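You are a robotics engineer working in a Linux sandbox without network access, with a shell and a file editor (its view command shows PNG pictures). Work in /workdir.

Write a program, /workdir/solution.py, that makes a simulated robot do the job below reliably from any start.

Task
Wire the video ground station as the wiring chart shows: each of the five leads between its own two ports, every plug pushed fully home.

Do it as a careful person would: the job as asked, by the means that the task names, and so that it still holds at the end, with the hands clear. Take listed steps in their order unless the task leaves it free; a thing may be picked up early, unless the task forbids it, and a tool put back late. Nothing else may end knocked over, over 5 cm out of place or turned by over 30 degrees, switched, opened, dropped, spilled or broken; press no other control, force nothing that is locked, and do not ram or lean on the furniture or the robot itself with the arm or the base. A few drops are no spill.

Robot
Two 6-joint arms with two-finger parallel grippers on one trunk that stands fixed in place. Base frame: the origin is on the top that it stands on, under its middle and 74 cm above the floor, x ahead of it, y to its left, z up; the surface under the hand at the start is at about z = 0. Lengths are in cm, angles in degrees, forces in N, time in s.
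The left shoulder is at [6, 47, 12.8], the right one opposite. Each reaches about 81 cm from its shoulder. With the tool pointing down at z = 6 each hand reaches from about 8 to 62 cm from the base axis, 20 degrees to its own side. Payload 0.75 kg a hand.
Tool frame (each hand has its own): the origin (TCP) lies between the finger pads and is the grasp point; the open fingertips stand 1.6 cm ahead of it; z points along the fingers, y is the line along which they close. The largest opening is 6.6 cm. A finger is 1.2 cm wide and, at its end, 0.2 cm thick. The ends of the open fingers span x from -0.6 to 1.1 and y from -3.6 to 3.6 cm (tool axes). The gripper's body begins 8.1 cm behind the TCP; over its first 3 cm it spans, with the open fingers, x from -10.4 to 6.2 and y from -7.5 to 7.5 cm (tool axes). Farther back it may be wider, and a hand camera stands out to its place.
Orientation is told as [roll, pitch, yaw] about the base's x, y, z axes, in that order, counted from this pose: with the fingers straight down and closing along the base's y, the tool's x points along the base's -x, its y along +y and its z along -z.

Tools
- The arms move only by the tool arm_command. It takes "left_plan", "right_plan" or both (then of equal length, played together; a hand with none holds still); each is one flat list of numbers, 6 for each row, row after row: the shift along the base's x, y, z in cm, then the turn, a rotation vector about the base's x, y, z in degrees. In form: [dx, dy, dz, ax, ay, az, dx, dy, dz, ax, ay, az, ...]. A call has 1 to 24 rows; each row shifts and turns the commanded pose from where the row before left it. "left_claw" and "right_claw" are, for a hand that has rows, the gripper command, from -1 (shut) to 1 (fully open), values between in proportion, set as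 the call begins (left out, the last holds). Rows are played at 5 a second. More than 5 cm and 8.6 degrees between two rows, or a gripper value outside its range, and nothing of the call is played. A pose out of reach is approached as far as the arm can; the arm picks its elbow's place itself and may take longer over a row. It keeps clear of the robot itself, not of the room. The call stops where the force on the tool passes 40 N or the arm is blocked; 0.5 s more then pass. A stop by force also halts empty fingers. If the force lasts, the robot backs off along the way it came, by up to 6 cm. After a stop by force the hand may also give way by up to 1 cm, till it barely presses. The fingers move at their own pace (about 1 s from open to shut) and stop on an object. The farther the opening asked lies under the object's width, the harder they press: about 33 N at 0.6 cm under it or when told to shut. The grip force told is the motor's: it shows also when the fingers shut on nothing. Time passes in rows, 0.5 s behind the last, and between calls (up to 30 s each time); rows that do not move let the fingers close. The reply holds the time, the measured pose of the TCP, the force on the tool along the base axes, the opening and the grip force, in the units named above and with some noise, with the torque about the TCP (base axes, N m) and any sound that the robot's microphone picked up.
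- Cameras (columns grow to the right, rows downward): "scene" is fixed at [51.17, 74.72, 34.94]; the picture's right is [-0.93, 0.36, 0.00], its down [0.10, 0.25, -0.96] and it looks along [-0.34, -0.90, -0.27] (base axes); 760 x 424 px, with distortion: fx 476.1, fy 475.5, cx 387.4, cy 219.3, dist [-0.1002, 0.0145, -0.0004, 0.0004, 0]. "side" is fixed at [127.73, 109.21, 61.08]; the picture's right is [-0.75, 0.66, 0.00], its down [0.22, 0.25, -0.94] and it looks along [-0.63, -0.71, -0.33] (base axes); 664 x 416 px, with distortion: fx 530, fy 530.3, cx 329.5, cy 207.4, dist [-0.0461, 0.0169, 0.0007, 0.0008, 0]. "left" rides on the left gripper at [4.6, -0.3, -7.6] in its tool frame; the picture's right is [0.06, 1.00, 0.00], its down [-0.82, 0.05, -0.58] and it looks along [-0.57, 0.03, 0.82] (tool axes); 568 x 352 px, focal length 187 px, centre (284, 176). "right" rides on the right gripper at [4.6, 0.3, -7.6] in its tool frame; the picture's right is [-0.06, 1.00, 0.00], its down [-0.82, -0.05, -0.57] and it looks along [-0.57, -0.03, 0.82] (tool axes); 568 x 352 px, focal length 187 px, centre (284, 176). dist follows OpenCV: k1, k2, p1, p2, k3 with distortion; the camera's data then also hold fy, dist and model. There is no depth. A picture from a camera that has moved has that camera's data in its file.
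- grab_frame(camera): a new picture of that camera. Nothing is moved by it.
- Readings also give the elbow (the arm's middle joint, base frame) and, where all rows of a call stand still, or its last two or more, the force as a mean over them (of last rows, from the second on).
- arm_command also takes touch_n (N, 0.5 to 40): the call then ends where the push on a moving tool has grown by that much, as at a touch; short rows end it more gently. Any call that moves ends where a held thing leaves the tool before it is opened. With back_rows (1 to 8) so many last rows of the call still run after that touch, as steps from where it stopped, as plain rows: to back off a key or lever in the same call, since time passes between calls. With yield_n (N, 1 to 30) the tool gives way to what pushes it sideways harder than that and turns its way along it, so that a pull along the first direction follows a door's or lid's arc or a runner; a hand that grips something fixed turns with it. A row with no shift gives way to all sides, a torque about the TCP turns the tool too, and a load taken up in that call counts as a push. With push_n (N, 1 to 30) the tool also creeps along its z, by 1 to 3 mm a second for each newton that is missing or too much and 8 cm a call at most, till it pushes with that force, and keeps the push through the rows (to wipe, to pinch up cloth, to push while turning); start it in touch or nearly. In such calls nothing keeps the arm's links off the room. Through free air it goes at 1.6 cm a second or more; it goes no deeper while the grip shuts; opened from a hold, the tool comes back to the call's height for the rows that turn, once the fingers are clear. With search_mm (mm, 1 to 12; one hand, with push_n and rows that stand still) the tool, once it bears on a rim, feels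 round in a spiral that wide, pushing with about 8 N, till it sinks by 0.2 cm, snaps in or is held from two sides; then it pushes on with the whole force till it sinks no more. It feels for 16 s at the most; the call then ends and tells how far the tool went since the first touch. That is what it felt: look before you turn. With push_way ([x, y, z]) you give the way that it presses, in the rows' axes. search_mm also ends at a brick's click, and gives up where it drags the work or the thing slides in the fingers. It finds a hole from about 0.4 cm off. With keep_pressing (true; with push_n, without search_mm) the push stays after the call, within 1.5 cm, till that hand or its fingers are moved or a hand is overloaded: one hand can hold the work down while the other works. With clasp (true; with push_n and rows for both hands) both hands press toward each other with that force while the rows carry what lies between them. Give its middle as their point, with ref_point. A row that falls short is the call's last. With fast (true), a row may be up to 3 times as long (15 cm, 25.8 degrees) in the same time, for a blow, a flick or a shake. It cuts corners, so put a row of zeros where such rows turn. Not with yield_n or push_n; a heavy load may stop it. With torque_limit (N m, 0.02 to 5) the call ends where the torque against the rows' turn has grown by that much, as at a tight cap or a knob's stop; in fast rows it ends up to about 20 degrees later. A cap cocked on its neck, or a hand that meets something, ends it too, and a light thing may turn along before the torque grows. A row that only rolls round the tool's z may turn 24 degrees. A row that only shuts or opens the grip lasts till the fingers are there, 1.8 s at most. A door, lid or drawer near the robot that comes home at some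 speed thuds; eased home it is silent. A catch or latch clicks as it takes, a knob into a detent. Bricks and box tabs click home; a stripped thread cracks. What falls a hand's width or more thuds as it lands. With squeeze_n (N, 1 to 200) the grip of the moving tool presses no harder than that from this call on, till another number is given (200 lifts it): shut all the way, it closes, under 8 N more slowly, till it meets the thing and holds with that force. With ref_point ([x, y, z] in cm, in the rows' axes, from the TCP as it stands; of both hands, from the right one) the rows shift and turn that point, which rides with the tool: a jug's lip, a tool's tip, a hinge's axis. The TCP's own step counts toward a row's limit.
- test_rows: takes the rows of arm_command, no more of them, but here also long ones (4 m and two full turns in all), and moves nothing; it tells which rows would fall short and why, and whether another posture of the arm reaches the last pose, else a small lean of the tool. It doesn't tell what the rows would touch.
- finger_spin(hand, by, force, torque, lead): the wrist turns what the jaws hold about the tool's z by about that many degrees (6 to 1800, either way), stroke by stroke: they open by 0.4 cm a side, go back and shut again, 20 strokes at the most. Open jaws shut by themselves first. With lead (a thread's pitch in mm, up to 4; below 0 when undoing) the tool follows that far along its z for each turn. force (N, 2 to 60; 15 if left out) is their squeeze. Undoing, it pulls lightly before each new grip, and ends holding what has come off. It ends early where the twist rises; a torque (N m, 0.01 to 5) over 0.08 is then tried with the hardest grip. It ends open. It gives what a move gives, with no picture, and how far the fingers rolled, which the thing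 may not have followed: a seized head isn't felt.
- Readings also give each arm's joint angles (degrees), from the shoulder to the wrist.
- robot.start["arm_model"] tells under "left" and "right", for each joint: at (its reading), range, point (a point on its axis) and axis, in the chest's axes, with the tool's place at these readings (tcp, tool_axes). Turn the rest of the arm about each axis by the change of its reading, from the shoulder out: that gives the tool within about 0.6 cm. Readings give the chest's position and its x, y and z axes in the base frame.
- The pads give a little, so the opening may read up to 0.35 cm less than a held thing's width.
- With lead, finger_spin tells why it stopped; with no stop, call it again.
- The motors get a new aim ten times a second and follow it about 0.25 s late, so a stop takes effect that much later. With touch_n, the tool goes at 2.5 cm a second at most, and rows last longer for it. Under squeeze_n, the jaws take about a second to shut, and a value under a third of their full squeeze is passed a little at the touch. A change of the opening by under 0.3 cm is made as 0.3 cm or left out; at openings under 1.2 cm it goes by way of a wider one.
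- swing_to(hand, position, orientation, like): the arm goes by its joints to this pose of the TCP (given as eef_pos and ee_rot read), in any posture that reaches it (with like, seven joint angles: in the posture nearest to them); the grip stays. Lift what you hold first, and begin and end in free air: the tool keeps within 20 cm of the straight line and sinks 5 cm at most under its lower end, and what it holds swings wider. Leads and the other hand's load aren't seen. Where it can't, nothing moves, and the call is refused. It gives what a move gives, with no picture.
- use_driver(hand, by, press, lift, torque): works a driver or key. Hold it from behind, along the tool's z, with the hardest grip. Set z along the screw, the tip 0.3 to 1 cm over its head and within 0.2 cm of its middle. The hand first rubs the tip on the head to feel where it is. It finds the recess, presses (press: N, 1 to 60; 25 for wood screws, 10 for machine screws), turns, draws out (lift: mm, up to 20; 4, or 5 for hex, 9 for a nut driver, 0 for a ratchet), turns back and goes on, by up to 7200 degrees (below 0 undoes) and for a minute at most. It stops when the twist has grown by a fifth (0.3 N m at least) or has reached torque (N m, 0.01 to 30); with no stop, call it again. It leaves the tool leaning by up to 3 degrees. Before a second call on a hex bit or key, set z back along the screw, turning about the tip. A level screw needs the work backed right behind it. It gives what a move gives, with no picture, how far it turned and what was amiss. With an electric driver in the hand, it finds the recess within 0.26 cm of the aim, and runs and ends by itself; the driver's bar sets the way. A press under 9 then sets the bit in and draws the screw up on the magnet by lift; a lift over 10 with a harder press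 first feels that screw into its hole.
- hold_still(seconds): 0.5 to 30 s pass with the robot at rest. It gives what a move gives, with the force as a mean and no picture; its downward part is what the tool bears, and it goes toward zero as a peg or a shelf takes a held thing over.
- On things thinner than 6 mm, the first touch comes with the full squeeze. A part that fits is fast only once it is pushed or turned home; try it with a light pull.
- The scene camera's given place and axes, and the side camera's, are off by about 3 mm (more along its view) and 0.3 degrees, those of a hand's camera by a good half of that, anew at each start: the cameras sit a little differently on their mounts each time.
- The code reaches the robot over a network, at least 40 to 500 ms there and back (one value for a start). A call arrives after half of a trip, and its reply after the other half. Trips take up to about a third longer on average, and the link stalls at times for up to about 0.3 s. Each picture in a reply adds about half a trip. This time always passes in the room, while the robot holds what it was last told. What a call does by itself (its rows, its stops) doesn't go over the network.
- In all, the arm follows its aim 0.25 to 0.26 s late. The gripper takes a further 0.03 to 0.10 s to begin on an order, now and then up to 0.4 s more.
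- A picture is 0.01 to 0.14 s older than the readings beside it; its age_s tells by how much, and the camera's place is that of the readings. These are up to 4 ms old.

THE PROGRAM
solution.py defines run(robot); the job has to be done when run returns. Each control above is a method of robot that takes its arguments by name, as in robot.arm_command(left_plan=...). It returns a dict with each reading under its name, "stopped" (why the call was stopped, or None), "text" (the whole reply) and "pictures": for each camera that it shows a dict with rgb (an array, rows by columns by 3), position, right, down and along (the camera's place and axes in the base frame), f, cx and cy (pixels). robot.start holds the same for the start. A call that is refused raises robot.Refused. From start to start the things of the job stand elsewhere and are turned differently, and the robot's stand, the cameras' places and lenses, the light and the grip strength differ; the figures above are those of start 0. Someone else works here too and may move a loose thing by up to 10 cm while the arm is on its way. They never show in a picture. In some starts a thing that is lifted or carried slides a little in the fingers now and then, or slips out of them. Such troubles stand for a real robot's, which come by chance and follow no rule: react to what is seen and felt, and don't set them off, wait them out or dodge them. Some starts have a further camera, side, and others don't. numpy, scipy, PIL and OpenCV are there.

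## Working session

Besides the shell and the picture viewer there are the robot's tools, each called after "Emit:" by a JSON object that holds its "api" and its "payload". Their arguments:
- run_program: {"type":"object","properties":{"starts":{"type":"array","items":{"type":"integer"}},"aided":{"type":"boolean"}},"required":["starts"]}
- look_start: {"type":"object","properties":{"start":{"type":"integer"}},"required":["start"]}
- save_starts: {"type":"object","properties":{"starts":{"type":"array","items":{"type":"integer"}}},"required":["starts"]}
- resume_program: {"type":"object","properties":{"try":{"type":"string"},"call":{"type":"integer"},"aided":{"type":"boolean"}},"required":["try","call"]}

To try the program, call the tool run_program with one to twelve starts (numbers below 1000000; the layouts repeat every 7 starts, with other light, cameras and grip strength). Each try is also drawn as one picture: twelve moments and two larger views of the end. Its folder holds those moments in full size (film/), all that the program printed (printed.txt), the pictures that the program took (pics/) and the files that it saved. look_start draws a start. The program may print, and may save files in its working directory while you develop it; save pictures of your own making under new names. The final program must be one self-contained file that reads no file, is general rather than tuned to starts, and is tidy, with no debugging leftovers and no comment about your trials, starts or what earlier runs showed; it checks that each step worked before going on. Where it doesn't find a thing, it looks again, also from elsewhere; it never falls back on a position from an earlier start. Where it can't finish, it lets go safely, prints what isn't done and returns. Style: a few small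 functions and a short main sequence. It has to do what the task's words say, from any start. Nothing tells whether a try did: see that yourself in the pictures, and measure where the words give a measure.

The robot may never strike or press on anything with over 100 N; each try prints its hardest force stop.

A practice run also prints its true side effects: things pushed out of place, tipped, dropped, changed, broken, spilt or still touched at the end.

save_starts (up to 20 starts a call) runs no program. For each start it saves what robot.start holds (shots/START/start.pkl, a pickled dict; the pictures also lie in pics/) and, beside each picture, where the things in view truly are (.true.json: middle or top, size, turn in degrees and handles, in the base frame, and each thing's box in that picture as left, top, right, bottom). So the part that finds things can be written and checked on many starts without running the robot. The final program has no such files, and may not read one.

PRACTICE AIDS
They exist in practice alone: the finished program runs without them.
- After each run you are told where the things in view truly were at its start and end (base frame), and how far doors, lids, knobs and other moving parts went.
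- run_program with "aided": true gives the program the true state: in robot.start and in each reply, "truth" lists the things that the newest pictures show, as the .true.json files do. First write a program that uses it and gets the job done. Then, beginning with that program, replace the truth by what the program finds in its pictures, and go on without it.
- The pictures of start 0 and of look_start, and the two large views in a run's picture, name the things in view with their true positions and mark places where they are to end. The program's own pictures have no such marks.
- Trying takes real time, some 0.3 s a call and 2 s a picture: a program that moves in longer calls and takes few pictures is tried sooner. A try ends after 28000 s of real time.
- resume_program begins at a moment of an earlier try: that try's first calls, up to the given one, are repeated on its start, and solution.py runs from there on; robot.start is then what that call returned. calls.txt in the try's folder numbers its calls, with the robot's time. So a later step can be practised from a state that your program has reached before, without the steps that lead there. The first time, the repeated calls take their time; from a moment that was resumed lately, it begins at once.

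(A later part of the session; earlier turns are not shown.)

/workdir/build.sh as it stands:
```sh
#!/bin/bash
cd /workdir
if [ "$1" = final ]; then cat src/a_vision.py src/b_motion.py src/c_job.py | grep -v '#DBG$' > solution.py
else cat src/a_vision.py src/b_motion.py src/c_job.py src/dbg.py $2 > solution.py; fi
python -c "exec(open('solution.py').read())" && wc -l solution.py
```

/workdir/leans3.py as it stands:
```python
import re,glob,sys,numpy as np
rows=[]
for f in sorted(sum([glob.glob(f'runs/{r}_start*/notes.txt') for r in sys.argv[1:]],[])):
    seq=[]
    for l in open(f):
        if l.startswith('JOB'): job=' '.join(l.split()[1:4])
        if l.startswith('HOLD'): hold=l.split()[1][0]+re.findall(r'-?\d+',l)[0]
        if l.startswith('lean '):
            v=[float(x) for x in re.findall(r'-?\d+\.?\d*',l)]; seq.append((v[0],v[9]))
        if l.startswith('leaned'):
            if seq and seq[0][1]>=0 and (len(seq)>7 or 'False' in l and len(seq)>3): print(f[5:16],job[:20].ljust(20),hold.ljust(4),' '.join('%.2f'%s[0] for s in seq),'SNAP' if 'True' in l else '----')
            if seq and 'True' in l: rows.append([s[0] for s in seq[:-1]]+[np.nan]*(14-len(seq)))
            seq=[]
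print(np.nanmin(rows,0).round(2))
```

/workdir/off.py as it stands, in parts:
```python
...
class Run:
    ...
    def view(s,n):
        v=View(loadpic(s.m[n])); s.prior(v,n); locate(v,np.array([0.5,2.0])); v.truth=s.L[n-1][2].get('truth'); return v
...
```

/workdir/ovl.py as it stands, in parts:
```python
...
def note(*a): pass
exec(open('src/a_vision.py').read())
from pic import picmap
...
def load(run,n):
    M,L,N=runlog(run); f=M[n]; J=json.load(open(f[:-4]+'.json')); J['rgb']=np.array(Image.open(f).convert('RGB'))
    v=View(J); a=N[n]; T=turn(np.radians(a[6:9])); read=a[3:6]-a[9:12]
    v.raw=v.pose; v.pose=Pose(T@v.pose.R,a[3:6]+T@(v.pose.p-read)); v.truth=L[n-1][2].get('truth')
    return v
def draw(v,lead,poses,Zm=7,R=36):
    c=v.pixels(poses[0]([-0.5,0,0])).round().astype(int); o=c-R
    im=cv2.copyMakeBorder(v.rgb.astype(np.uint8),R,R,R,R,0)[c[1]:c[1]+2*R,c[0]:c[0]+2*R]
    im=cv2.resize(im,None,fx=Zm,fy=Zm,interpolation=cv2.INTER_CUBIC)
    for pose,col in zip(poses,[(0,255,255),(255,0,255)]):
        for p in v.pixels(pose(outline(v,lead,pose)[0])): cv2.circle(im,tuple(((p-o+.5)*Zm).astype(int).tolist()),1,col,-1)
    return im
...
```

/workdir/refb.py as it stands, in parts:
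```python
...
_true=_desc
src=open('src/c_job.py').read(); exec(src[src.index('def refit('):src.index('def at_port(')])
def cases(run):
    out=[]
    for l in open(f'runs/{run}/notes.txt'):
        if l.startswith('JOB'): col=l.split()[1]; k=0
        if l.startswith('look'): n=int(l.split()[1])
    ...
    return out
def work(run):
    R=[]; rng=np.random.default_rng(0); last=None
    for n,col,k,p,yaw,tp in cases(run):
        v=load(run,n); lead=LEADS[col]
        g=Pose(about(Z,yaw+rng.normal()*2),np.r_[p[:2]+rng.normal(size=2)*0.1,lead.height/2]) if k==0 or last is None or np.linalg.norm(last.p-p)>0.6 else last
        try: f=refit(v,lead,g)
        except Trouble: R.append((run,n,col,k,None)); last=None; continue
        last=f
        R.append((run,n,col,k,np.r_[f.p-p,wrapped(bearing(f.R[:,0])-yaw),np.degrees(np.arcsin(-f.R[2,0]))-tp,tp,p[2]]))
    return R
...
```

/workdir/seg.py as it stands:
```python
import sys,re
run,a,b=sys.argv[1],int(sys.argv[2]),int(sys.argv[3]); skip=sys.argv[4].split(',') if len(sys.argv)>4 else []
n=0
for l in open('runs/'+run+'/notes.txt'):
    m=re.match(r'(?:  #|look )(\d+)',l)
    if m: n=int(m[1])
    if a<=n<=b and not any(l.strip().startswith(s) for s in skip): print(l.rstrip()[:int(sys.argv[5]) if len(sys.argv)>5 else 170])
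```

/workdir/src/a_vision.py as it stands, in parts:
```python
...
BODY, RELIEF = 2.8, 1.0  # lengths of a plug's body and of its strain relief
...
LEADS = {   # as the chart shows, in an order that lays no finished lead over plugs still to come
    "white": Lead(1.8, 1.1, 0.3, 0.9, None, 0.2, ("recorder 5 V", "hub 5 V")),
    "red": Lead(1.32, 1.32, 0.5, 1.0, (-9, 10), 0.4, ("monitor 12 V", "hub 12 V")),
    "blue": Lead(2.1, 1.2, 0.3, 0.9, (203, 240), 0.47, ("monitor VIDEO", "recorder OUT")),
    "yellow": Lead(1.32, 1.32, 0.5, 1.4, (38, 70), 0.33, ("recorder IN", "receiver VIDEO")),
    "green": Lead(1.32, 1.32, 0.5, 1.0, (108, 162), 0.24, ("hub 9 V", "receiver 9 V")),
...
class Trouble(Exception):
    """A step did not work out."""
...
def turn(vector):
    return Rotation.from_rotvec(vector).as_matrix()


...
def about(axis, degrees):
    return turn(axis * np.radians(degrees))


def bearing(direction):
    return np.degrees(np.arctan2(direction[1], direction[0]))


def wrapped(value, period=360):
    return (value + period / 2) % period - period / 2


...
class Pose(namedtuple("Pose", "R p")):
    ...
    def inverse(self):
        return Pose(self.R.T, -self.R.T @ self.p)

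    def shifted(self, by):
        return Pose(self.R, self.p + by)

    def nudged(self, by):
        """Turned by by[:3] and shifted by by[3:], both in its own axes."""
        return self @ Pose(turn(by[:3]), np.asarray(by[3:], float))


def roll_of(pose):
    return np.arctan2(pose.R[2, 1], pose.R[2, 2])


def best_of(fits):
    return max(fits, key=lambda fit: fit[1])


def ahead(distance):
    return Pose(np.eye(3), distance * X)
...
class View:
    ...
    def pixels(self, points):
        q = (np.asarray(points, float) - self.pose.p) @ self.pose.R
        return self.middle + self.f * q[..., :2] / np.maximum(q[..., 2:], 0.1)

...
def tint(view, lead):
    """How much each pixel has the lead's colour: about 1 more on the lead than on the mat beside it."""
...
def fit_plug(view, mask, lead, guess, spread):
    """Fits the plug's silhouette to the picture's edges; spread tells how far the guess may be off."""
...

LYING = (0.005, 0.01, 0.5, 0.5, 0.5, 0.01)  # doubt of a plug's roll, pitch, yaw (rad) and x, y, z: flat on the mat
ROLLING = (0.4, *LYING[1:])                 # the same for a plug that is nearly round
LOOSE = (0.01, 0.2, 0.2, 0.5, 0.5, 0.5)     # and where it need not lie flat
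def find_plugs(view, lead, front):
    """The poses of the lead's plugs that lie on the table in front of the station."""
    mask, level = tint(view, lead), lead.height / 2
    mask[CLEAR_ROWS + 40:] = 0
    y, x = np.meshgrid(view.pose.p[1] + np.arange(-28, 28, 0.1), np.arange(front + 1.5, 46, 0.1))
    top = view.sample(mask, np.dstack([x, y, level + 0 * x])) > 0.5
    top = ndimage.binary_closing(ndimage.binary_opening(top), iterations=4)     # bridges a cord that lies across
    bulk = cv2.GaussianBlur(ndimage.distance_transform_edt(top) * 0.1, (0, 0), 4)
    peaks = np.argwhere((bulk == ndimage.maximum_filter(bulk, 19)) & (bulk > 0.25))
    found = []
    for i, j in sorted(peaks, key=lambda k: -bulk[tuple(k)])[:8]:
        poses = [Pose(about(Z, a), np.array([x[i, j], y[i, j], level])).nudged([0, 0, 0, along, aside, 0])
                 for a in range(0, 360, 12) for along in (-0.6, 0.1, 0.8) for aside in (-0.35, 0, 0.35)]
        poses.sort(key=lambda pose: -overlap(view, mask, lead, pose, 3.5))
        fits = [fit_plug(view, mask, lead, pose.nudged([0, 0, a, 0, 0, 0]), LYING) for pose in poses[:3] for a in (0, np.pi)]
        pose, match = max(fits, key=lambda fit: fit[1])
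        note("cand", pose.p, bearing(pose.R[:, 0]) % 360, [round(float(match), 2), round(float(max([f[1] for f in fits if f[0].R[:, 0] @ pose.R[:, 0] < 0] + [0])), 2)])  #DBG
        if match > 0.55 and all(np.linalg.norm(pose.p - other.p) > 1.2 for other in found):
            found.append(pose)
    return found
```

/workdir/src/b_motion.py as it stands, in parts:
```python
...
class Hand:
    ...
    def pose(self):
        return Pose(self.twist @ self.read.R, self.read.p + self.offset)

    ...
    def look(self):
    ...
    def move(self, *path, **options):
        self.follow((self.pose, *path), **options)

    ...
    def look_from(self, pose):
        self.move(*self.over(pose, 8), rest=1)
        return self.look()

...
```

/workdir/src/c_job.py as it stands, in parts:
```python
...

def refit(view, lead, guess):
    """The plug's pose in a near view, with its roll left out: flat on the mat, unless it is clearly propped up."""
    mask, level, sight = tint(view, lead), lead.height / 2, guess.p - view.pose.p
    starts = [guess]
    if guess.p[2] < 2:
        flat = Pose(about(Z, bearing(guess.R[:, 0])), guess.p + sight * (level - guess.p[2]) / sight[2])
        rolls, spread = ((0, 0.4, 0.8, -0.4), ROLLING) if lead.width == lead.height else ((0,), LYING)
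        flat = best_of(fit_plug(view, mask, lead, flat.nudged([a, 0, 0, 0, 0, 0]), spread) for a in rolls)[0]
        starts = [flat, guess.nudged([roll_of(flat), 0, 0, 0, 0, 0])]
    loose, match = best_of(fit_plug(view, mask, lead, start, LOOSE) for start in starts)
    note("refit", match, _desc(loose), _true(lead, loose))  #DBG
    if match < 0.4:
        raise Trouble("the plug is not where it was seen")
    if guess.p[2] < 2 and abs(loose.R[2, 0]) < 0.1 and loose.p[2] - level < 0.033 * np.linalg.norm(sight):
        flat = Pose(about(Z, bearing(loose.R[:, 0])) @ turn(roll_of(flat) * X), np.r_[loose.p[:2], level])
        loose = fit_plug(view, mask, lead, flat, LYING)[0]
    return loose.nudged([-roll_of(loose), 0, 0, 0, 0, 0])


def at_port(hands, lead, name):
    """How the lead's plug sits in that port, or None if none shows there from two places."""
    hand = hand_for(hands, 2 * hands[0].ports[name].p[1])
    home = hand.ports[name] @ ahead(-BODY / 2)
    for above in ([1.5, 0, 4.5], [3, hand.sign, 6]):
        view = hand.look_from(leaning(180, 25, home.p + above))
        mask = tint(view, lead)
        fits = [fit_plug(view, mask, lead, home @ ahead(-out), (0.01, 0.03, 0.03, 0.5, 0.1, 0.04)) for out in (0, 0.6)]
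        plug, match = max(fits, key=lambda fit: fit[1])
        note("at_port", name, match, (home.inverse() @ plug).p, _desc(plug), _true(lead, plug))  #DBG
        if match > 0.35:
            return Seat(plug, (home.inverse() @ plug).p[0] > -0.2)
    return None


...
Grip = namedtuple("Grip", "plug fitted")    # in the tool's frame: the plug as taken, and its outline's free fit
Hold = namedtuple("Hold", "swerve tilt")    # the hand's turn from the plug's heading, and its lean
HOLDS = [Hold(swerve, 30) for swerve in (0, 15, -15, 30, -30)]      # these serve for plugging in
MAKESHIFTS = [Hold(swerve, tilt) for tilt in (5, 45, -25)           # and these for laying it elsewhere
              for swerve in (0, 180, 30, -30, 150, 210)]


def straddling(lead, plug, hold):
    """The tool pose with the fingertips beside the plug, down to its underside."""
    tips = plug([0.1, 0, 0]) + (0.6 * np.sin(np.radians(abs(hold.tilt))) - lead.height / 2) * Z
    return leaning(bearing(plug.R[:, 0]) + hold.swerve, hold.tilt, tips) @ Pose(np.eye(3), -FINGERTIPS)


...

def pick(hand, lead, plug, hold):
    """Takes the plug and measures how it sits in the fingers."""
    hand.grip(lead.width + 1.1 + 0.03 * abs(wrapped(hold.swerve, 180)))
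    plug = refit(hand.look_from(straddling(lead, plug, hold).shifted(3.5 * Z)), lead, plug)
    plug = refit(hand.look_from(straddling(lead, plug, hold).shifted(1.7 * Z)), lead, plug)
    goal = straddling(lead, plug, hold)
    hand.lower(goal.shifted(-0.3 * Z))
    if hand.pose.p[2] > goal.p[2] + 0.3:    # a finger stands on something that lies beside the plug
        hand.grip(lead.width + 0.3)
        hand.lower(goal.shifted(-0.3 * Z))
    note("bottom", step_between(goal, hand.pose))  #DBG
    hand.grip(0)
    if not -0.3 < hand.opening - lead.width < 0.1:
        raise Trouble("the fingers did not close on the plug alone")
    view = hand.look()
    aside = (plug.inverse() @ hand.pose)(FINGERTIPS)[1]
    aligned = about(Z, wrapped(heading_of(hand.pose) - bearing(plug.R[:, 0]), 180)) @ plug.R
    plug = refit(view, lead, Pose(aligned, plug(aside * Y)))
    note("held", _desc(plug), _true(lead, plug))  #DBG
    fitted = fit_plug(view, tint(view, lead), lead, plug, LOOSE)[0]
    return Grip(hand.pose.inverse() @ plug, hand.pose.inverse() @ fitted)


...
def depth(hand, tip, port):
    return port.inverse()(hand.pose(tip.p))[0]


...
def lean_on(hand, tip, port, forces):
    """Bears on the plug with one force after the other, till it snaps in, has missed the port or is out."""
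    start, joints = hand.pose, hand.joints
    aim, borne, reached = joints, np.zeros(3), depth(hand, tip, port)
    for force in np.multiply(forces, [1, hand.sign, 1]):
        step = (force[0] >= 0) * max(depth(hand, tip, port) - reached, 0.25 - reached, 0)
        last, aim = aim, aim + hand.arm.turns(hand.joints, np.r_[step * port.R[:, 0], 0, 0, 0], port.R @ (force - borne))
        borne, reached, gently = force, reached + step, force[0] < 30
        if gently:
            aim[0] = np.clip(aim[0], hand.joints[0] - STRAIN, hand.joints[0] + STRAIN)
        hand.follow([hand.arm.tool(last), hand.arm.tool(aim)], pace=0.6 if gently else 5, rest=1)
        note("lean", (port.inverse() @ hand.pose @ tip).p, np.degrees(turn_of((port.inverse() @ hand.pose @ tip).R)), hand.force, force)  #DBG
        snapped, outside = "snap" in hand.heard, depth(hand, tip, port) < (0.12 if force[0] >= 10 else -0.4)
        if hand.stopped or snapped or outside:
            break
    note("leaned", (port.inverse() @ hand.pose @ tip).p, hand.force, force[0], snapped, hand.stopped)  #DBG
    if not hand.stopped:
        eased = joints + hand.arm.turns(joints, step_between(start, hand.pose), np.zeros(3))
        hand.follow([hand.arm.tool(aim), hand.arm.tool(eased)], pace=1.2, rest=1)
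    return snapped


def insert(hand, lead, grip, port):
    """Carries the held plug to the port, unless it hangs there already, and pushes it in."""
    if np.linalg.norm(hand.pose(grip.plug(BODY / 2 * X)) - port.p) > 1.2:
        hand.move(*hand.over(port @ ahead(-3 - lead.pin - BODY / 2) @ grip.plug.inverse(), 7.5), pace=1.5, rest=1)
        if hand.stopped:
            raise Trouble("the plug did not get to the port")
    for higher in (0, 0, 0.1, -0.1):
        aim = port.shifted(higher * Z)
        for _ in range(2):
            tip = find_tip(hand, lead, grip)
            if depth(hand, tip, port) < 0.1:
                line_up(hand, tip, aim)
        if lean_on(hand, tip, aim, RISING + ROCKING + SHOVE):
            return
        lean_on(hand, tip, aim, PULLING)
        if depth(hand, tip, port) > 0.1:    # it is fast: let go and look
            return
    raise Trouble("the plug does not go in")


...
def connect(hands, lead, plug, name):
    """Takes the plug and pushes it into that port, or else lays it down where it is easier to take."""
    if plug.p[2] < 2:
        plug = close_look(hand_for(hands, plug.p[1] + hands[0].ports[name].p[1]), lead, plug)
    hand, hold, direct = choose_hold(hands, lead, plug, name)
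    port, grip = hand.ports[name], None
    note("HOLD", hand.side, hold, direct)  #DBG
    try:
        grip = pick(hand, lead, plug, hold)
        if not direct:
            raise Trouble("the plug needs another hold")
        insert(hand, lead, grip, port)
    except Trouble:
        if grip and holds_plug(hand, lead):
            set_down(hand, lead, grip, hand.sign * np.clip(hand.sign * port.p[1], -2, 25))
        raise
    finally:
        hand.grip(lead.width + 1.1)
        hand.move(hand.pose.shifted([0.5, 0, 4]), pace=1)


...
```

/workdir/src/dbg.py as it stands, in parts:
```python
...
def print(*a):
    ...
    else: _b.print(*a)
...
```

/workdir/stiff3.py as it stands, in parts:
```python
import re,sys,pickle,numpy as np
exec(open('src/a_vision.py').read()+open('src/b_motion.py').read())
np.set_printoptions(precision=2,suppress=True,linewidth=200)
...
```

```bash
cd /workdir && python - <<'E'
import pickle,numpy as np
np.set_printoptions(precision=2,suppress=True,linewidth=200)
R=pickle.load(open('v/refb2.pkl','rb'))
for ks in((0,),(1,2),(3,)):
    A=np.array([r[4] for r in R if r[3] in ks]); F=A[(abs(A[:,4])<2)&(A[:,3]<0.08)]
    up=F[:,0]+1.4*abs(np.sin(np.radians(F[:,1])))
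    print(ks,len(A),len(F),'dist',A[:,2].mean().round(1),'flat ones: dz',np.percentile(F[:,0],[1,5,50,95,99,100]),'pitch',np.percentile(F[:,1],[0,1,5,50,95,99,100]),'up/dist',np.percentile(up/F[:,2],[50,90,95,99,100])*100)
for r in R:
    if r[3]==3 and (abs(r[4][4])>=2 or abs(r[4][1])>3 or r[4][0]>0.2): print(r)
print()
for r in R:
    if r[3]<3 and (abs(r[4][4])>=3 or r[4][3]>0.1): print(r)
E
```

```text
(0,) 203 196 dist 14.0 flat ones: dz [-0.25 -0.17  0.06  0.24  0.39  0.45] pitch [-3.03 -2.68 -2.03  0.57  3.28  4.61  5.67] up/dist [0.61 1.74 2.26 3.24 3.84]
(1, 2) 405 392 dist 11.5 flat ones: dz [-0.2  -0.11  0.02  0.2   0.3   0.34] pitch [-7.43 -3.87 -1.73  0.65  2.59  4.46  8.37] up/dist [0.42 1.71 2.22 2.87 4.49]
(3,) 194 187 dist 9.9 flat ones: dz [-0.26 -0.16 -0.02  0.09  0.16  0.22] pitch [-12.71  -6.44  -2.99  -0.21   1.38   1.78   3.98] up/dist [-0.08  0.87  1.22  1.82  5.58]
('023_start12', 170, 'red', 3, array([-0.1 , -6.42, 10.69, -0.06, -1.  ]))
('023_start13', 95, 'white', 3, array([  0.22, -12.71,   9.54,  -0.05,   0.  ]))
('023_start7', 224, 'red', 3, array([-0.03,  1.75, 10.03,  0.04,  2.  ]))
('023_start9', 243, 'blue', 3, array([ 0.57, 12.43,  9.97,  0.49, 14.  ]))
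('023_start9', 331, 'blue', 3, array([ 0.2 , -0.45,  9.88,  0.  ,  0.  ]))
('023_start9', 420, 'yellow', 3, array([-0.32, -6.54, 10.3 , -0.07,  0.  ]))
('024_start14', 214, 'red', 3, array([ 0.05,  2.84, 10.22,  0.04,  2.  ]))
('024_start14', 335, 'yellow', 3, array([-0.15, -3.73, 11.04,  0.04, -1.  ]))
('024_start15', 172, 'red', 3, array([-0.17, -3.67, 10.11,  0.04,  1.  ]))
('024_start16', 220, 'blue', 3, array([ 0.49, 12.4 ,  9.79,  0.49, 14.  ]))
('024_start17', 88, 'white', 3, array([ 0.03,  3.98,  9.87, -0.05,  0.  ]))
('024_start20', 180, 'red', 3, array([-0.19, -4.9 , 10.47, -0.06,  0.  ]))
('024_start21', 131, 'red', 3, array([-0.33, -3.36, 10.15, -0.06,  0.  ]))
('024_start21', 347, 'yellow', 3, array([-0.1 , -3.3 , 10.1 , -0.08, -1.  ]))
('024_start23', 162, 'red', 3, array([-0.25, -3.96, 10.17, -0.06,  0.  ]))
('024_start23', 203, 'blue', 3, array([ 0.32, 12.57, 10.33,  0.39, 13.  ]))
('024_start24', 335, 'yellow', 3, array([-0.15, -3.91, 10.04, -0.08,  0.  ]))

('023_start7', 166, 'red', 0, array([ 0.01,  1.12, 12.59,  0.04,  3.  ]))
('023_start7', 176, 'red', 1, array([ 0.02,  3.25, 11.96,  0.04,  3.  ]))
('023_start7', 178, 'red', 2, array([-0.05,  2.81, 10.26,  0.04,  3.  ]))
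('023_start9', 227, 'blue', 0, array([ 0.45, 13.5 , 13.95,  0.39, 17.  ]))
('023_start9', 231, 'blue', 1, array([ 0.55, 16.1 , 11.93,  0.39, 17.  ]))
('024_start14', 163, 'red', 0, array([ 0.03,  1.82, 12.53,  0.04,  3.  ]))
('024_start14', 173, 'red', 1, array([-0.08,  0.85, 12.06,  0.04,  3.  ]))
('024_start14', 175, 'red', 2, array([ 0.02,  3.47, 10.94,  0.04,  3.  ]))
('024_start16', 202, 'blue', 0, array([ 0.39, 13.5 , 13.89,  0.29, 15.  ]))
('024_start16', 206, 'blue', 1, array([ 0.4 , 14.17, 11.89,  0.29, 15.  ]))
('024_start16', 208, 'blue', 2, array([ 0.38, 14.24, 11.08,  0.29, 15.  ]))
('024_start23', 187, 'blue', 0, array([ 0.41, 15.13, 13.87,  0.39, 16.  ]))
('024_start23', 191, 'blue', 1, array([ 0.36, 15.5 , 11.71,  0.38, 16.  ]))
('024_start23', 193, 'blue', 2, array([ 0.37, 15.96, 10.87,  0.39, 16.  ]))
```

```bash
cd /workdir && python seg.py 023_start13 88 96 '  #,#' 200; python seg.py 023_start12 80 88 '  #,#' 200; cat > t21.py <<'E'
exec(open('refb.py').read().split("def work")[0])
CUR={}
def _desc(p): CUR['loose']=p; return ''
def _true(*a): return ''
def note(*a): CUR['m']=a[1]
ims=[]
for run,nn in (('023_start13',95),('023_start12',87)):
    for n,col,k,p,yaw,tp in cases(run):
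        if n!=nn: continue
        v=load(run,n); lead=LEADS[col]; rng=np.random.default_rng(1)
        for i in range(8):
            g=Pose(about(Z,yaw+rng.normal()*2),np.r_[p[:2]+rng.normal(size=2)*0.1,lead.height/2])
            try: f=refit(v,lead,g)
            except Trouble: f=g
            lo=CUR['loose']; print(run,g.p-p,round(CUR['m'],2),lo.p-p,np.degrees(np.arcsin(-lo.R[2,0])).round(1))
        ims.append(draw(v,lead,[f,lo],6,45)); ims.append(cv2.resize((tint(v,lead).clip(-1,2)*80+80).astype(np.uint8)[...,None].repeat(3,2)[int(v.pixels(p)[1])-45:int(v.pixels(p)[1])+45,int(v.pixels(p)[0])-45:int(v.pixels(p)[0])+45],None,fx=6,fy=6))
Image.fromarray(np.vstack([np.hstack(ims[:2]),np.hstack(ims[2:])])).save('v/a.png')
E
python t21.py
```

```text
bottom [-0.01  0.04 -0.07 -0.12  0.45  0.11]
look 95 (966, 1550) tcp [16.77  3.89  1.87] twist [-3.57 -0.63 -2.87] off [-0.15 -0.24  0.  ]
refit 0.53 [16.58  4.05  0.7 ] hd 182.2 pitch -0.7 TRUE d=[ 0.09 -0.03  0.2 ] yaw 182.0 pitch 0
held [16.44  4.04  0.55] hd 182.2 pitch 0.1 TRUE d=[-0.05 -0.05  0.05] yaw 182.0 pitch 0
bottom [ 0.02  0.05 -0.19 -0.48  0.16 -0.19]
look 87 (775, 1344) tcp [20.58  2.99  1.72] twist [ 0.17 -0.96 -0.56] off [ 0.3   0.04 -0.02]
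refit 0.93 [20.22  3.18  0.5 ] hd 152.2 pitch -1.1 TRUE d=[-0.03 -0.06 -0.  ] yaw 153.0 pitch 0
held [20.28  3.15  0.55] hd 152.3 pitch -0.1 TRUE d=[ 0.03 -0.09  0.05] yaw 153.0 pitch 0
023_start13 [0.08 0.03 0.05] 0.54 [0.28 0.05 0.13] -1.6
023_start13 [0.09 0.04 0.05] 0.54 [0.28 0.05 0.13] -1.6
023_start13 [0.06 0.04 0.05] 0.54 [0.28 0.05 0.14] -1.7
023_start13 [0.   0.05 0.05] 0.68 [0.28 0.04 0.25] -10.7
023_start13 [-0.02 -0.05  0.05] 0.7 [0.29 0.04 0.27] -12.6
023_start13 [ 0.   -0.03  0.05] 0.7 [0.29 0.04 0.27] -12.7
023_start13 [-0.03  0.    0.05] 0.7 [0.29 0.04 0.28] -12.6
023_start13 [0.13 0.1  0.05] 0.54 [0.28 0.05 0.14] -1.8
023_start12 [0.08 0.03 0.05] 0.38 [ 0.21 -0.15  0.05] -6.6
023_start12 [0.09 0.04 0.05] 0.93 [-0.15 -0.19 -0.02] -1.4
023_start12 [0.06 0.04 0.05] 0.93 [-0.16 -0.19 -0.02] -1.5
023_start12 [0.   0.05 0.05] 0.7 [-0.16 -0.15  0.04] 2.3
023_start12 [-0.02 -0.05  0.05] 0.93 [-0.12 -0.21  0.  ] -1.2
023_start12 [ 0.   -0.03  0.05] 0.93 [-0.12 -0.21 -0.  ] -1.4
023_start12 [-0.03  0.    0.05] 0.93 [-0.11 -0.21  0.01] -1.2
023_start12 [0.13 0.1  0.05] 0.38 [ 0.23 -0.16  0.05] -6.7
```

View /workdir/v/a.png

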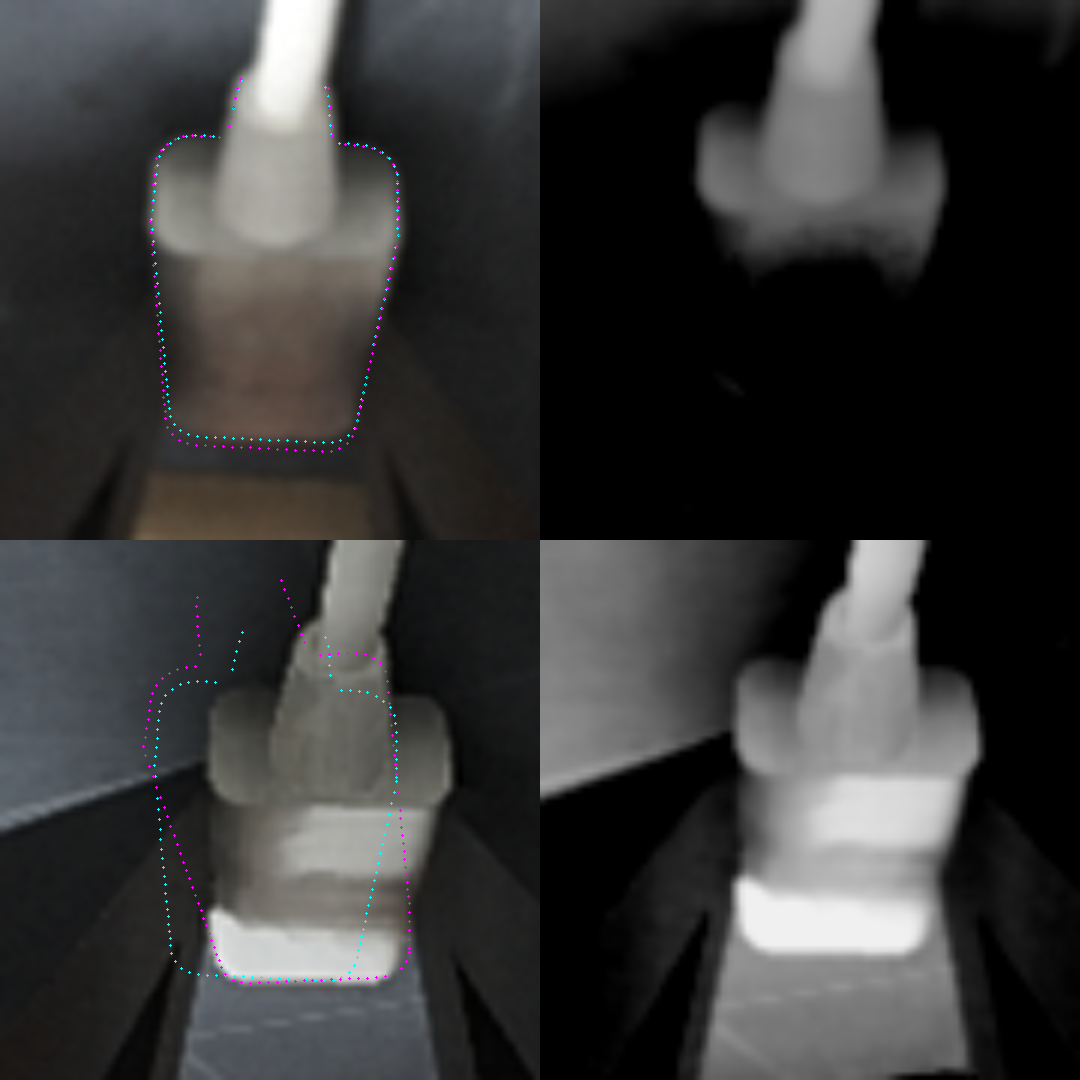

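```bash
cd /workdir && cat > t22.py <<'E'
exec(open('refb.py').read().split("def work")[0])
CUR={}
def _desc(p): CUR['loose']=p; return ''
def _true(*a): return ''
def note(*a): CUR['m']=a[1]
def work(run):
    R=[]
    for n,col,k,p,yaw,tp in cases(run):
        if col in('white','blue'): continue
        v=load(run,n); lead=LEADS[col]
        try: refit(v,lead,Pose(about(Z,yaw),np.r_[p[:2],.66]))
        except Trouble: continue
        if k==0: R.append([run,col])
        R[-1].append((int(wrapped(np.degrees(roll_of(CUR['loose'])),90)),round(float(CUR['m']),2)))
    return R
runs=[os.path.basename(r) for r in sorted(glob.glob('runs/024_start*'))][:6]
for r in sum(Pool(4).map(work,runs),[]): print(*r)
E
python t22.py
```

```text
024_start14 red (8, 0.92) (-11, 0.94) (-9, 0.92) (8, 0.77)
024_start14 red (-13, 0.93) (-23, 0.94) (-16, 0.93)
024_start14 red (28, 0.94) (25, 0.91) (19, 0.93) (10, 0.79)
024_start14 yellow (24, 0.9) (1, 0.86) (-1, 0.92) (3, 0.76)
024_start14 yellow (24, 0.94) (9, 0.91) (1, 0.85) (-1, 0.72)
024_start14 green (0, 0.98) (-3, 0.98) (-5, 0.96) (-2, 0.79)
024_start14 green (-1, 0.97) (-4, 0.98) (15, 0.97) (10, 0.82)
024_start15 red (3, 0.93) (6, 0.94) (7, 0.92) (8, 0.71)
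024_start15 red (3, 0.95) (5, 0.94) (7, 0.94) (5, 0.64)
024_start15 yellow (5, 0.93) (11, 0.93) (10, 0.91)
024_start15 yellow (21, 0.94) (0, 0.89) (-4, 0.8) (10, 0.69)
024_start15 green (4, 0.93) (-7, 0.96) (0, 0.95) (3, 0.75)
024_start15 green (-1, 0.96) (-3, 0.95) (-3, 0.93) (8, 0.87)
024_start16 red (-4, 0.97) (0, 0.96) (-4, 0.97) (0, 0.9)
024_start16 red (-17, 0.98) (-8, 0.97) (0, 0.97) (-2, 0.74)
024_start16 yellow (0, 0.92) (-3, 0.94) (-3, 0.92) (-1, 0.53)
024_start16 yellow (0, 0.96) (-2, 0.95) (-3, 0.91) (-1, 0.66)
024_start16 green (-7, 0.99) (0, 0.99) (-1, 0.95) (0, 0.86)
024_start16 green (0, 0.99) (-1, 0.97) (-2, 0.92) (10, 0.84)
024_start17 red (-2, 0.95) (4, 0.94) (3, 0.93) (-3, 0.68)
024_start17 red (-3, 0.97) (2, 0.96) (3, 0.94) (5, 0.75)
024_start17 yellow (-2, 0.92) (0, 0.8) (-4, 0.76) (4, 0.67)
024_start17 yellow (-2, 0.95) (4, 0.93) (5, 0.85) (0, 0.72)
024_start17 green (-4, 0.96) (-2, 0.97) (-2, 0.99) (-3, 0.82)
024_start17 green (15, 0.98) (2, 0.97) (0, 0.93) (-3, 0.74)
024_start18 red (1, 0.97) (-11, 0.95) (-13, 0.96) (-5, 0.81)
024_start18 red (-2, 0.98) (0, 0.98) (0, 0.98) (0, 0.82)
024_start18 yellow (-1, 0.93) (12, 0.9) (-5, 0.91) (-1, 0.64)
024_start18 yellow (29, 0.93) (11, 0.89) (4, 0.92) (4, 0.72)
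024_start18 green (6, 0.98) (8, 0.97) (5, 0.98) (-5, 0.72)
024_start18 green (-5, 0.98) (-10, 0.93) (-10, 0.92) (-1, 0.7)
024_start19 red (3, 0.98) (0, 0.97) (0, 0.97) (-2, 0.72)
024_start19 red (-31, 0.99) (-5, 0.99) (-6, 0.98) (2, 0.77)
024_start19 yellow (-2, 0.92) (-1, 0.93) (-3, 0.92)
024_start19 yellow (0, 0.95) (0, 0.88) (5, 0.9) (1, 0.75)
024_start19 green (1, 0.98) (0, 0.98) (-5, 0.98) (-4, 0.77)
024_start19 green (32, 0.97) (-2, 0.93) (0, 0.94) (0, 0.77)
```

```bash
cd /workdir && python - <<'E'
def sub(path, old, new):
    s = open(path).read(); assert s.count(old) == 1, (path, old, s.count(old)); open(path, 'w').write(s.replace(old, new))
A, B, C = 'src/a_vision.py', 'src/b_motion.py', 'src/c_job.py'
s = open(C).read()
a, b = s.index('def refit('), s.index('def at_port(')
s = s[:a] + s[b:]
open(C, 'w').write(s)
s = open(A).read()
s += '''

def fit_flat(view, mask, lead, guess):
    """The plug's best pose flat on the mat, where the guess shows in the view."""
    sight = guess.p - view.pose.p
    flat = Pose(about(Z, bearing(guess.R[:, 0])), guess.p + sight * (lead.height / 2 - guess.p[2]) / sight[2])
    rolls, spread = ((0, 0.4, 0.8, -0.4), ROLLING) if lead.width == lead.height else ((0,), LYING)
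    return best_of(fit_plug(view, mask, lead, flat.rolled(roll), spread) for roll in rolls)[0]


def refit(view, lead, guess, gripped=False):
    """The plug's pose in a near view, with its roll left out: flat on the mat, unless it is clearly propped up."""
    mask, starts = tint(view, lead), [guess]
    if guess.p[2] < 2:
        flat = fit_flat(view, mask, lead, guess)
        starts = [flat, guess.rolled(flat.roll)]
    plug, match = best_of(fit_plug(view, mask, lead, start, LOOSE) for start in starts)
    note("refit", match, _desc(plug), _true(lead, plug))  #DBG
    if match < 0.4:
        raise Trouble("the plug is not where it was seen")
    witnesses = (plug, guess) if gripped else (plug,)   # the fingers' shadow may make it seem raised
    raised = min(pose.p[2] + BODY / 2 * abs(pose.R[2, 0]) for pose in witnesses) - lead.height / 2
    if raised < 0.033 * np.linalg.norm(plug.p - view.pose.p):
        plug = fit_flat(view, mask, lead, plug)
    return plug.rolled(-plug.roll)
'''
open(A, 'w').write(s)
sub(A, '''def roll_of(pose):
    return np.arctan2(pose.R[2, 1], pose.R[2, 2])


def best_of(fits):
    return max(fits, key=lambda fit: fit[1])


''', '')
sub(A, '''        return self @ Pose(turn(by[:3]), np.asarray(by[3:], float))
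''', '''        return self @ Pose(turn(by[:3]), np.asarray(by[3:], float))

    def rolled(self, angle):
        return self.nudged([angle, 0, 0, 0, 0, 0])

    @property
    def roll(self):
        return np.arctan2(self.R[2, 1], self.R[2, 2])
''')
sub(A, '''LYING = (0.005,''', '''def best_of(fits):
    return max(fits, key=lambda fit: fit[1])


LYING = (0.005,''')
sub(A, "pose, match = max(fits, key=lambda fit: fit[1])", "pose, match = best_of(fits)")
sub(C, "plug, match = max(fits, key=lambda fit: fit[1])\n", "plug, match = best_of(fits)\n")
sub(C, "plug = refit(view, lead, Pose(aligned, plug(aside * Y)))", "plug = refit(view, lead, Pose(aligned, plug(aside * Y)), gripped=True)")

# holds
sub(C, '''HOLDS = [Hold(swerve, 30) for swerve in (0, 15, -15, 30, -30)]      # these serve for plugging in
MAKESHIFTS = [Hold(swerve, tilt) for tilt in (5, 45, -25)           # and these for laying it elsewhere
              for swerve in (0, 180, 30, -30, 150, 210)]
''', '''HOLDS = [Hold(swerve, 30) for swerve in (0, 15, -15)]       # these serve for plugging in
MAKESHIFTS = [Hold(swerve, tilt) for tilt in (5, 45, -25)   # and these for laying it elsewhere
              for swerve in (0, 180, 30, -30, 150, 210)]
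''')
E
grep -h "^HOLD" runs/02[34]_start*/notes.txt | sort | uniq -c | sort -rn
```

```text
     83 HOLD right Hold(swerve=0, tilt=30) True
     81 HOLD left Hold(swerve=0, tilt=30) True
     18 HOLD right Hold(swerve=-15, tilt=30) True
     13 HOLD right Hold(swerve=-30, tilt=30) True
     13 HOLD left Hold(swerve=15, tilt=30) True
      3 HOLD right Hold(swerve=180, tilt=5) False
      1 HOLD right Hold(swerve=0, tilt=45) False
```

```bash
cd /workdir && python - <<'E'
def sub(path, old, new):
    s = open(path).read(); assert s.count(old) == 1, (path, old, s.count(old)); open(path, 'w').write(s.replace(old, new))
A, B, C = 'src/a_vision.py', 'src/b_motion.py', 'src/c_job.py'
sub(C, '''MAKESHIFTS = [Hold(swerve, tilt) for tilt in (5, 45, -25)   # and these for laying it elsewhere
              for swerve in (0, 180, 30, -30, 150, 210)]
''', '''MAKESHIFTS = [Hold(30, 30), Hold(-30, 30)] + [              # and these for laying it elsewhere
    Hold(swerve, tilt) for tilt in (5, 45, -25) for swerve in (0, 180, 30, -30, 150, 210)]
''')
# approach under seated plugs
sub(C, '''    plug = refit(hand.look_from(straddling(lead, plug, hold).shifted(3.5 * Z)), lead, plug)
    plug = refit(hand.look_from(straddling(lead, plug, hold).shifted(1.7 * Z)), lead, plug)
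''', '''    for above in (3.5 * Z + min(way_out(hand, plug), 3) * X, 1.7 * Z):
        plug = refit(hand.look_from(straddling(lead, plug, hold).shifted(above)), lead, plug)
''')
sub(C, '''def pick(hand, lead, plug, hold):
''', '''def way_out(hand, plug):
    """How far a plug on the mat lies under the room that plugs in the ports take up."""
    return max(hand.front + 5.5 - plug.p[0], 0) if plug.p[2] < 2 else 0


def pick(hand, lead, plug, hold):
''')
E
grep -h "^held" runs/02[34]_start*/notes.txt | python -c "
import sys,re,numpy as np
x=np.array([[float(v) for v in re.findall(r'-?\d+\.?\d*',l)[:4]] for l in sys.stdin]); x=x[x[:,2]<2]; print(np.sort(x[:,0])[:50])"; grep -h "^panel" runs/024_start1*/notes.txt | cut -c1-60
```

```text
[14.92 15.28 15.55 15.62 15.81 16.12 16.21 16.28 16.38 16.38 16.44 16.51
 16.54 16.59 16.64 16.69 16.69 16.71 16.78 16.86 16.89 16.91 16.96 17.21
 17.27 17.3  17.31 17.38 17.41 17.43 17.54 17.56 17.57 17.68 17.7  17.75
 17.84 17.91 17.94 18.02 18.03 18.21 18.57 18.64 18.73 18.74 18.75 18.8
 18.84 18.93]
panel [13.16  0.27  3.6   0.  ] [1 1 2 1 2 3 1 2 3 4 3]
panel [12.66 -1.63  3.6  -0.01] [1 3 1 2 2 2 2 0 0 0 0]
panel [13.37  0.21  3.6   0.  ] [1 1 2 1 3 4 1 2 3 4 2]
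panel [12.04  0.54  3.6   0.01] [4 4 1 3 4 3 2 2 2 1 1]
panel [12.55 -0.63  3.59 -0.  ] [1 0 2 1 3 4 2 2 2 3 4]
panel [12.81 -0.94  3.6  -0.02] [3 3 1 2 4 3 4 2 2 1 1]
panel [11.87 -1.38  3.6   0.  ] [1 0 2 1 3 3 3 2 2 3 3]
panel [12.55  0.08  3.6  -0.06] [1 3 1 2 3 2 1 1 0 0 0]
panel [12.18 -0.19  3.61 -0.01] [1 1 1 1 2 3 2 2 3 3 2]
panel [12.7  -0.65  3.6   0.  ] [3 3 1 2 3 3 3 1 2 1 1]
panel [12.39 -0.27  3.59  0.02] [1 2 2 1 3 4 2 2 2 3 4]
panel [13.29 -0.29  3.59 -0.04] [3 4 1 2 4 3 1 2 3 1 1]
```

```bash
cd /workdir && python - <<'E'
def sub(path, old, new):
    s = open(path).read(); assert s.count(old) == 1, (path, old, s.count(old)); open(path, 'w').write(s.replace(old, new))
A, B, C = 'src/a_vision.py', 'src/b_motion.py', 'src/c_job.py'
sub(C, '''    for above in (3.5 * Z + min(way_out(hand, plug), 3) * X, 1.7 * Z):
        plug = refit(hand.look_from(straddling(lead, plug, hold).shifted(above)), lead, plug)
''', '''    above = straddling(lead, plug, hold).shifted([min(way_out(hand, plug), 3), 0, 3.5])
    plug = refit(hand.look_from(above), lead, plug)
    hand.move(straddling(lead, plug, hold).shifted(1.7 * Z), rest=1)
    plug = refit(hand.look(), lead, plug)
''')
sub(C, "hand.front + 5.5 - plug.p[0]", "hand.front + 6.5 - plug.p[0]")
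sub(C, '''    return Grip(hand.pose.inverse() @ plug, hand.pose.inverse() @ fitted)
''', '''    grip = Grip(hand.pose.inverse() @ plug, hand.pose.inverse() @ fitted)
    if way_out(hand, plug):
        hand.move(hand.pose.shifted([way_out(hand, plug), 0, 1]), pace=1)
    return grip
''')
sub(C, '''        hand.move(hand.pose.shifted([0.5, 0, 4]), pace=1)
''', '''        hand.move(hand.pose.shifted(-4.5 * hand.pose.R[:, 2]), pace=1)
''')
sub(C, '''        snapped, outside = "snap" in hand.heard, depth(hand, tip, port) < (0.12 if force[0] >= 10 else -0.4)
        if hand.stopped or snapped or outside:
''', '''        snapped, least = "snap" in hand.heard, np.interp(force[0], (5, 10, 20), (-0.4, 0.12, 0.22))
        if hand.stopped or snapped or not least < depth(hand, tip, port) < 2.5:
''')
sub(C, '''        if depth(hand, tip, port) > 0.1:    # it is fast: let go and look
            return
''', '''        inside = depth(hand, tip, port)
        if inside > 0.5:    # it is fast: let go and look
            return
        if inside > -0.2:
            hand.move(hand.pose.shifted((inside + 0.9) * X), pace=0.4)
''')
sub(C, '''        for _ in range(2):
            for colour in LEADS:''', '''        for _ in range(3):
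            for colour in LEADS:''')
E
./build.sh && python refb.py | cut -c1-170 | tail -22
```

```text
980 solution.pyTraceback (most recent call last):
  File "/workdir/refb.py", line 6, in <module>
    src=open('src/c_job.py').read(); exec(src[src.index('def refit('):src.index('def at_port(')])
                                              ~~~~~~~~~^^^^^^^^^^^^^^
ValueError: substring not found
```

```bash
cd /workdir && python - <<'E'
def sub(path, old, new):
    s = open(path).read(); assert s.count(old) == 1, (path, old, s.count(old)); open(path, 'w').write(s.replace(old, new))
C='src/c_job.py'
sub(C, '''        snapped, least = "snap" in hand.heard, np.interp(force[0], (5, 10, 20), (-0.4, 0.12, 0.22))
        if hand.stopped or snapped or not least < depth(hand, tip, port) < 2.5:
''', '''        snapped, inside = "snap" in hand.heard, depth(hand, tip, port)
        missed = inside < np.interp(force[0], (5, 10, 20), (-0.4, 0.12, 0.22)) or (force[0] > 0 and inside > 2.5)
        if hand.stopped or snapped or missed:
''')
sub('refb.py', "src=open('src/c_job.py').read(); exec(src[src.index('def refit('):src.index('def at_port(')])\n", "")
sub('refb.py', "try: f=refit(v,lead,g)", "try: f=refit(v,lead,g if k<3 else Pose(about(Z,wrapped(yaw-bearing(g.R[:,0])))@g.R,np.r_[p[:2]+off,g.p[2]]),k==3)")
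sub('refb.py', "last=f\n", "last=f; off=(f.p-p)[:2]\n")
E
./build.sh && python refb.py | cut -c1-170 | tail -22; python leans3.py 024 2>/dev/null | head -5
```

```text
981 solution.py
fail []
white (0,) 39 mean [ 0.02 -0.06  0.07  0.12  0.08] sd [0.14 0.14 0.09 0.25 0.87] max [0.29 0.3  0.5  0.52 4.53]
white (1, 2) 78 mean [ 0.03 -0.06  0.05  0.17 -0.14] sd [0.16 0.14 0.   0.28 0.18] max [0.31 0.29 0.07 0.66 0.45]
white (3,) 39 mean [ 0.03 -0.06  0.04 -0.01 -0.1 ] sd [0.17 0.14 0.03 0.38 0.25] max [0.33 0.29 0.06 0.78 0.64]
red (0,) 43 mean [-0.02 -0.08  0.04  0.15 -0.33] sd [0.16 0.13 0.05 0.35 0.93] max [0.35 0.28 0.15 0.99 2.97]
red (1, 2) 86 mean [-0.   -0.07  0.04  0.06 -0.28] sd [0.16 0.13 0.05 0.41 0.99] max [0.37 0.31 0.27 1.19 3.29]
red (3,) 41 mean [-0.   -0.08  0.03 -0.04 -0.08] sd [0.19 0.14 0.05 0.5  0.63] max [0.39 0.31 0.08 1.1  1.62]
blue (0,) 45 mean [ 0.01 -0.08  0.01  0.09 -0.12] sd [0.16 0.12 0.02 0.34 0.35] max [0.36 0.29 0.13 0.93 1.55]
blue (1, 2) 90 mean [ 0.04 -0.06  0.01  0.03 -0.13] sd [0.16 0.13 0.03 0.37 0.23] max [0.31 0.3  0.19 0.82 0.67]
blue (3,) 44 mean [-0.   -0.06 -0.01 -0.12 -0.33] sd [0.2  0.13 0.06 0.54 1.97] max [ 0.55  0.27  0.39  2.04 12.97]
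yellow (0,) 38 mean [ 0.03 -0.05  0.06  0.18 -0.1 ] sd [0.16 0.14 0.1  0.31 0.56] max [0.56 0.24 0.67 0.77 2.73]
yellow (1, 2) 76 mean [ 0.04 -0.08  0.05  0.03  0.05] sd [0.14 0.12 0.03 0.41 0.43] max [0.27 0.29 0.19 0.87 3.12]
yellow (3,) 34 mean [ 0.01 -0.08  0.02 -0.36  0.05] sd [0.14 0.14 0.05 0.45 0.51] max [0.27 0.33 0.08 1.61 1.2 ]
green (0,) 38 mean [-0.02 -0.05  0.06  0.39  0.08] sd [0.14 0.14 0.   0.43 0.18] max [0.25 0.29 0.08 1.23 0.67]
green (1, 2) 76 mean [ 0.   -0.06  0.06  0.02  0.32] sd [0.15 0.14 0.03 0.42 0.88] max [0.34 0.3  0.29 1.98 6.66]
green (3,) 38 mean [ 0.01 -0.05  0.03 -0.42  0.18] sd [0.17 0.14 0.05 0.46 0.38] max [0.36 0.24 0.07 1.3  1.22]
('024_start19', 531, 'green', 2, array([ 0.28, -0.03,  0.29,  1.98,  6.66,  0.  ,  0.6 ]))
('024_start23', 203, 'blue', 3, array([ -0.55,  -0.05,  -0.39,  -0.2 , -12.97,  13.  ,   0.99]))
024_start14 white hub 5          l0   0.02 0.24 0.26 0.28 0.30 0.31 0.43 0.52 0.53 0.94 SNAP
024_start14 white recorder 5     r0   0.04 0.21 0.33 0.39 0.57 0.66 0.69 1.09 SNAP
024_start15 white hub 5          l0   0.04 0.24 0.33 0.34 0.34 0.35 0.56 0.94 SNAP
024_start15 white recorder 5     r0   0.02 0.22 0.27 0.26 0.27 0.34 0.38 0.45 0.91 SNAP
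024_start16 white recorder 5     r0   -0.02 0.14 0.21 0.26 0.28 0.32 0.35 0.45 0.88 SNAP
```

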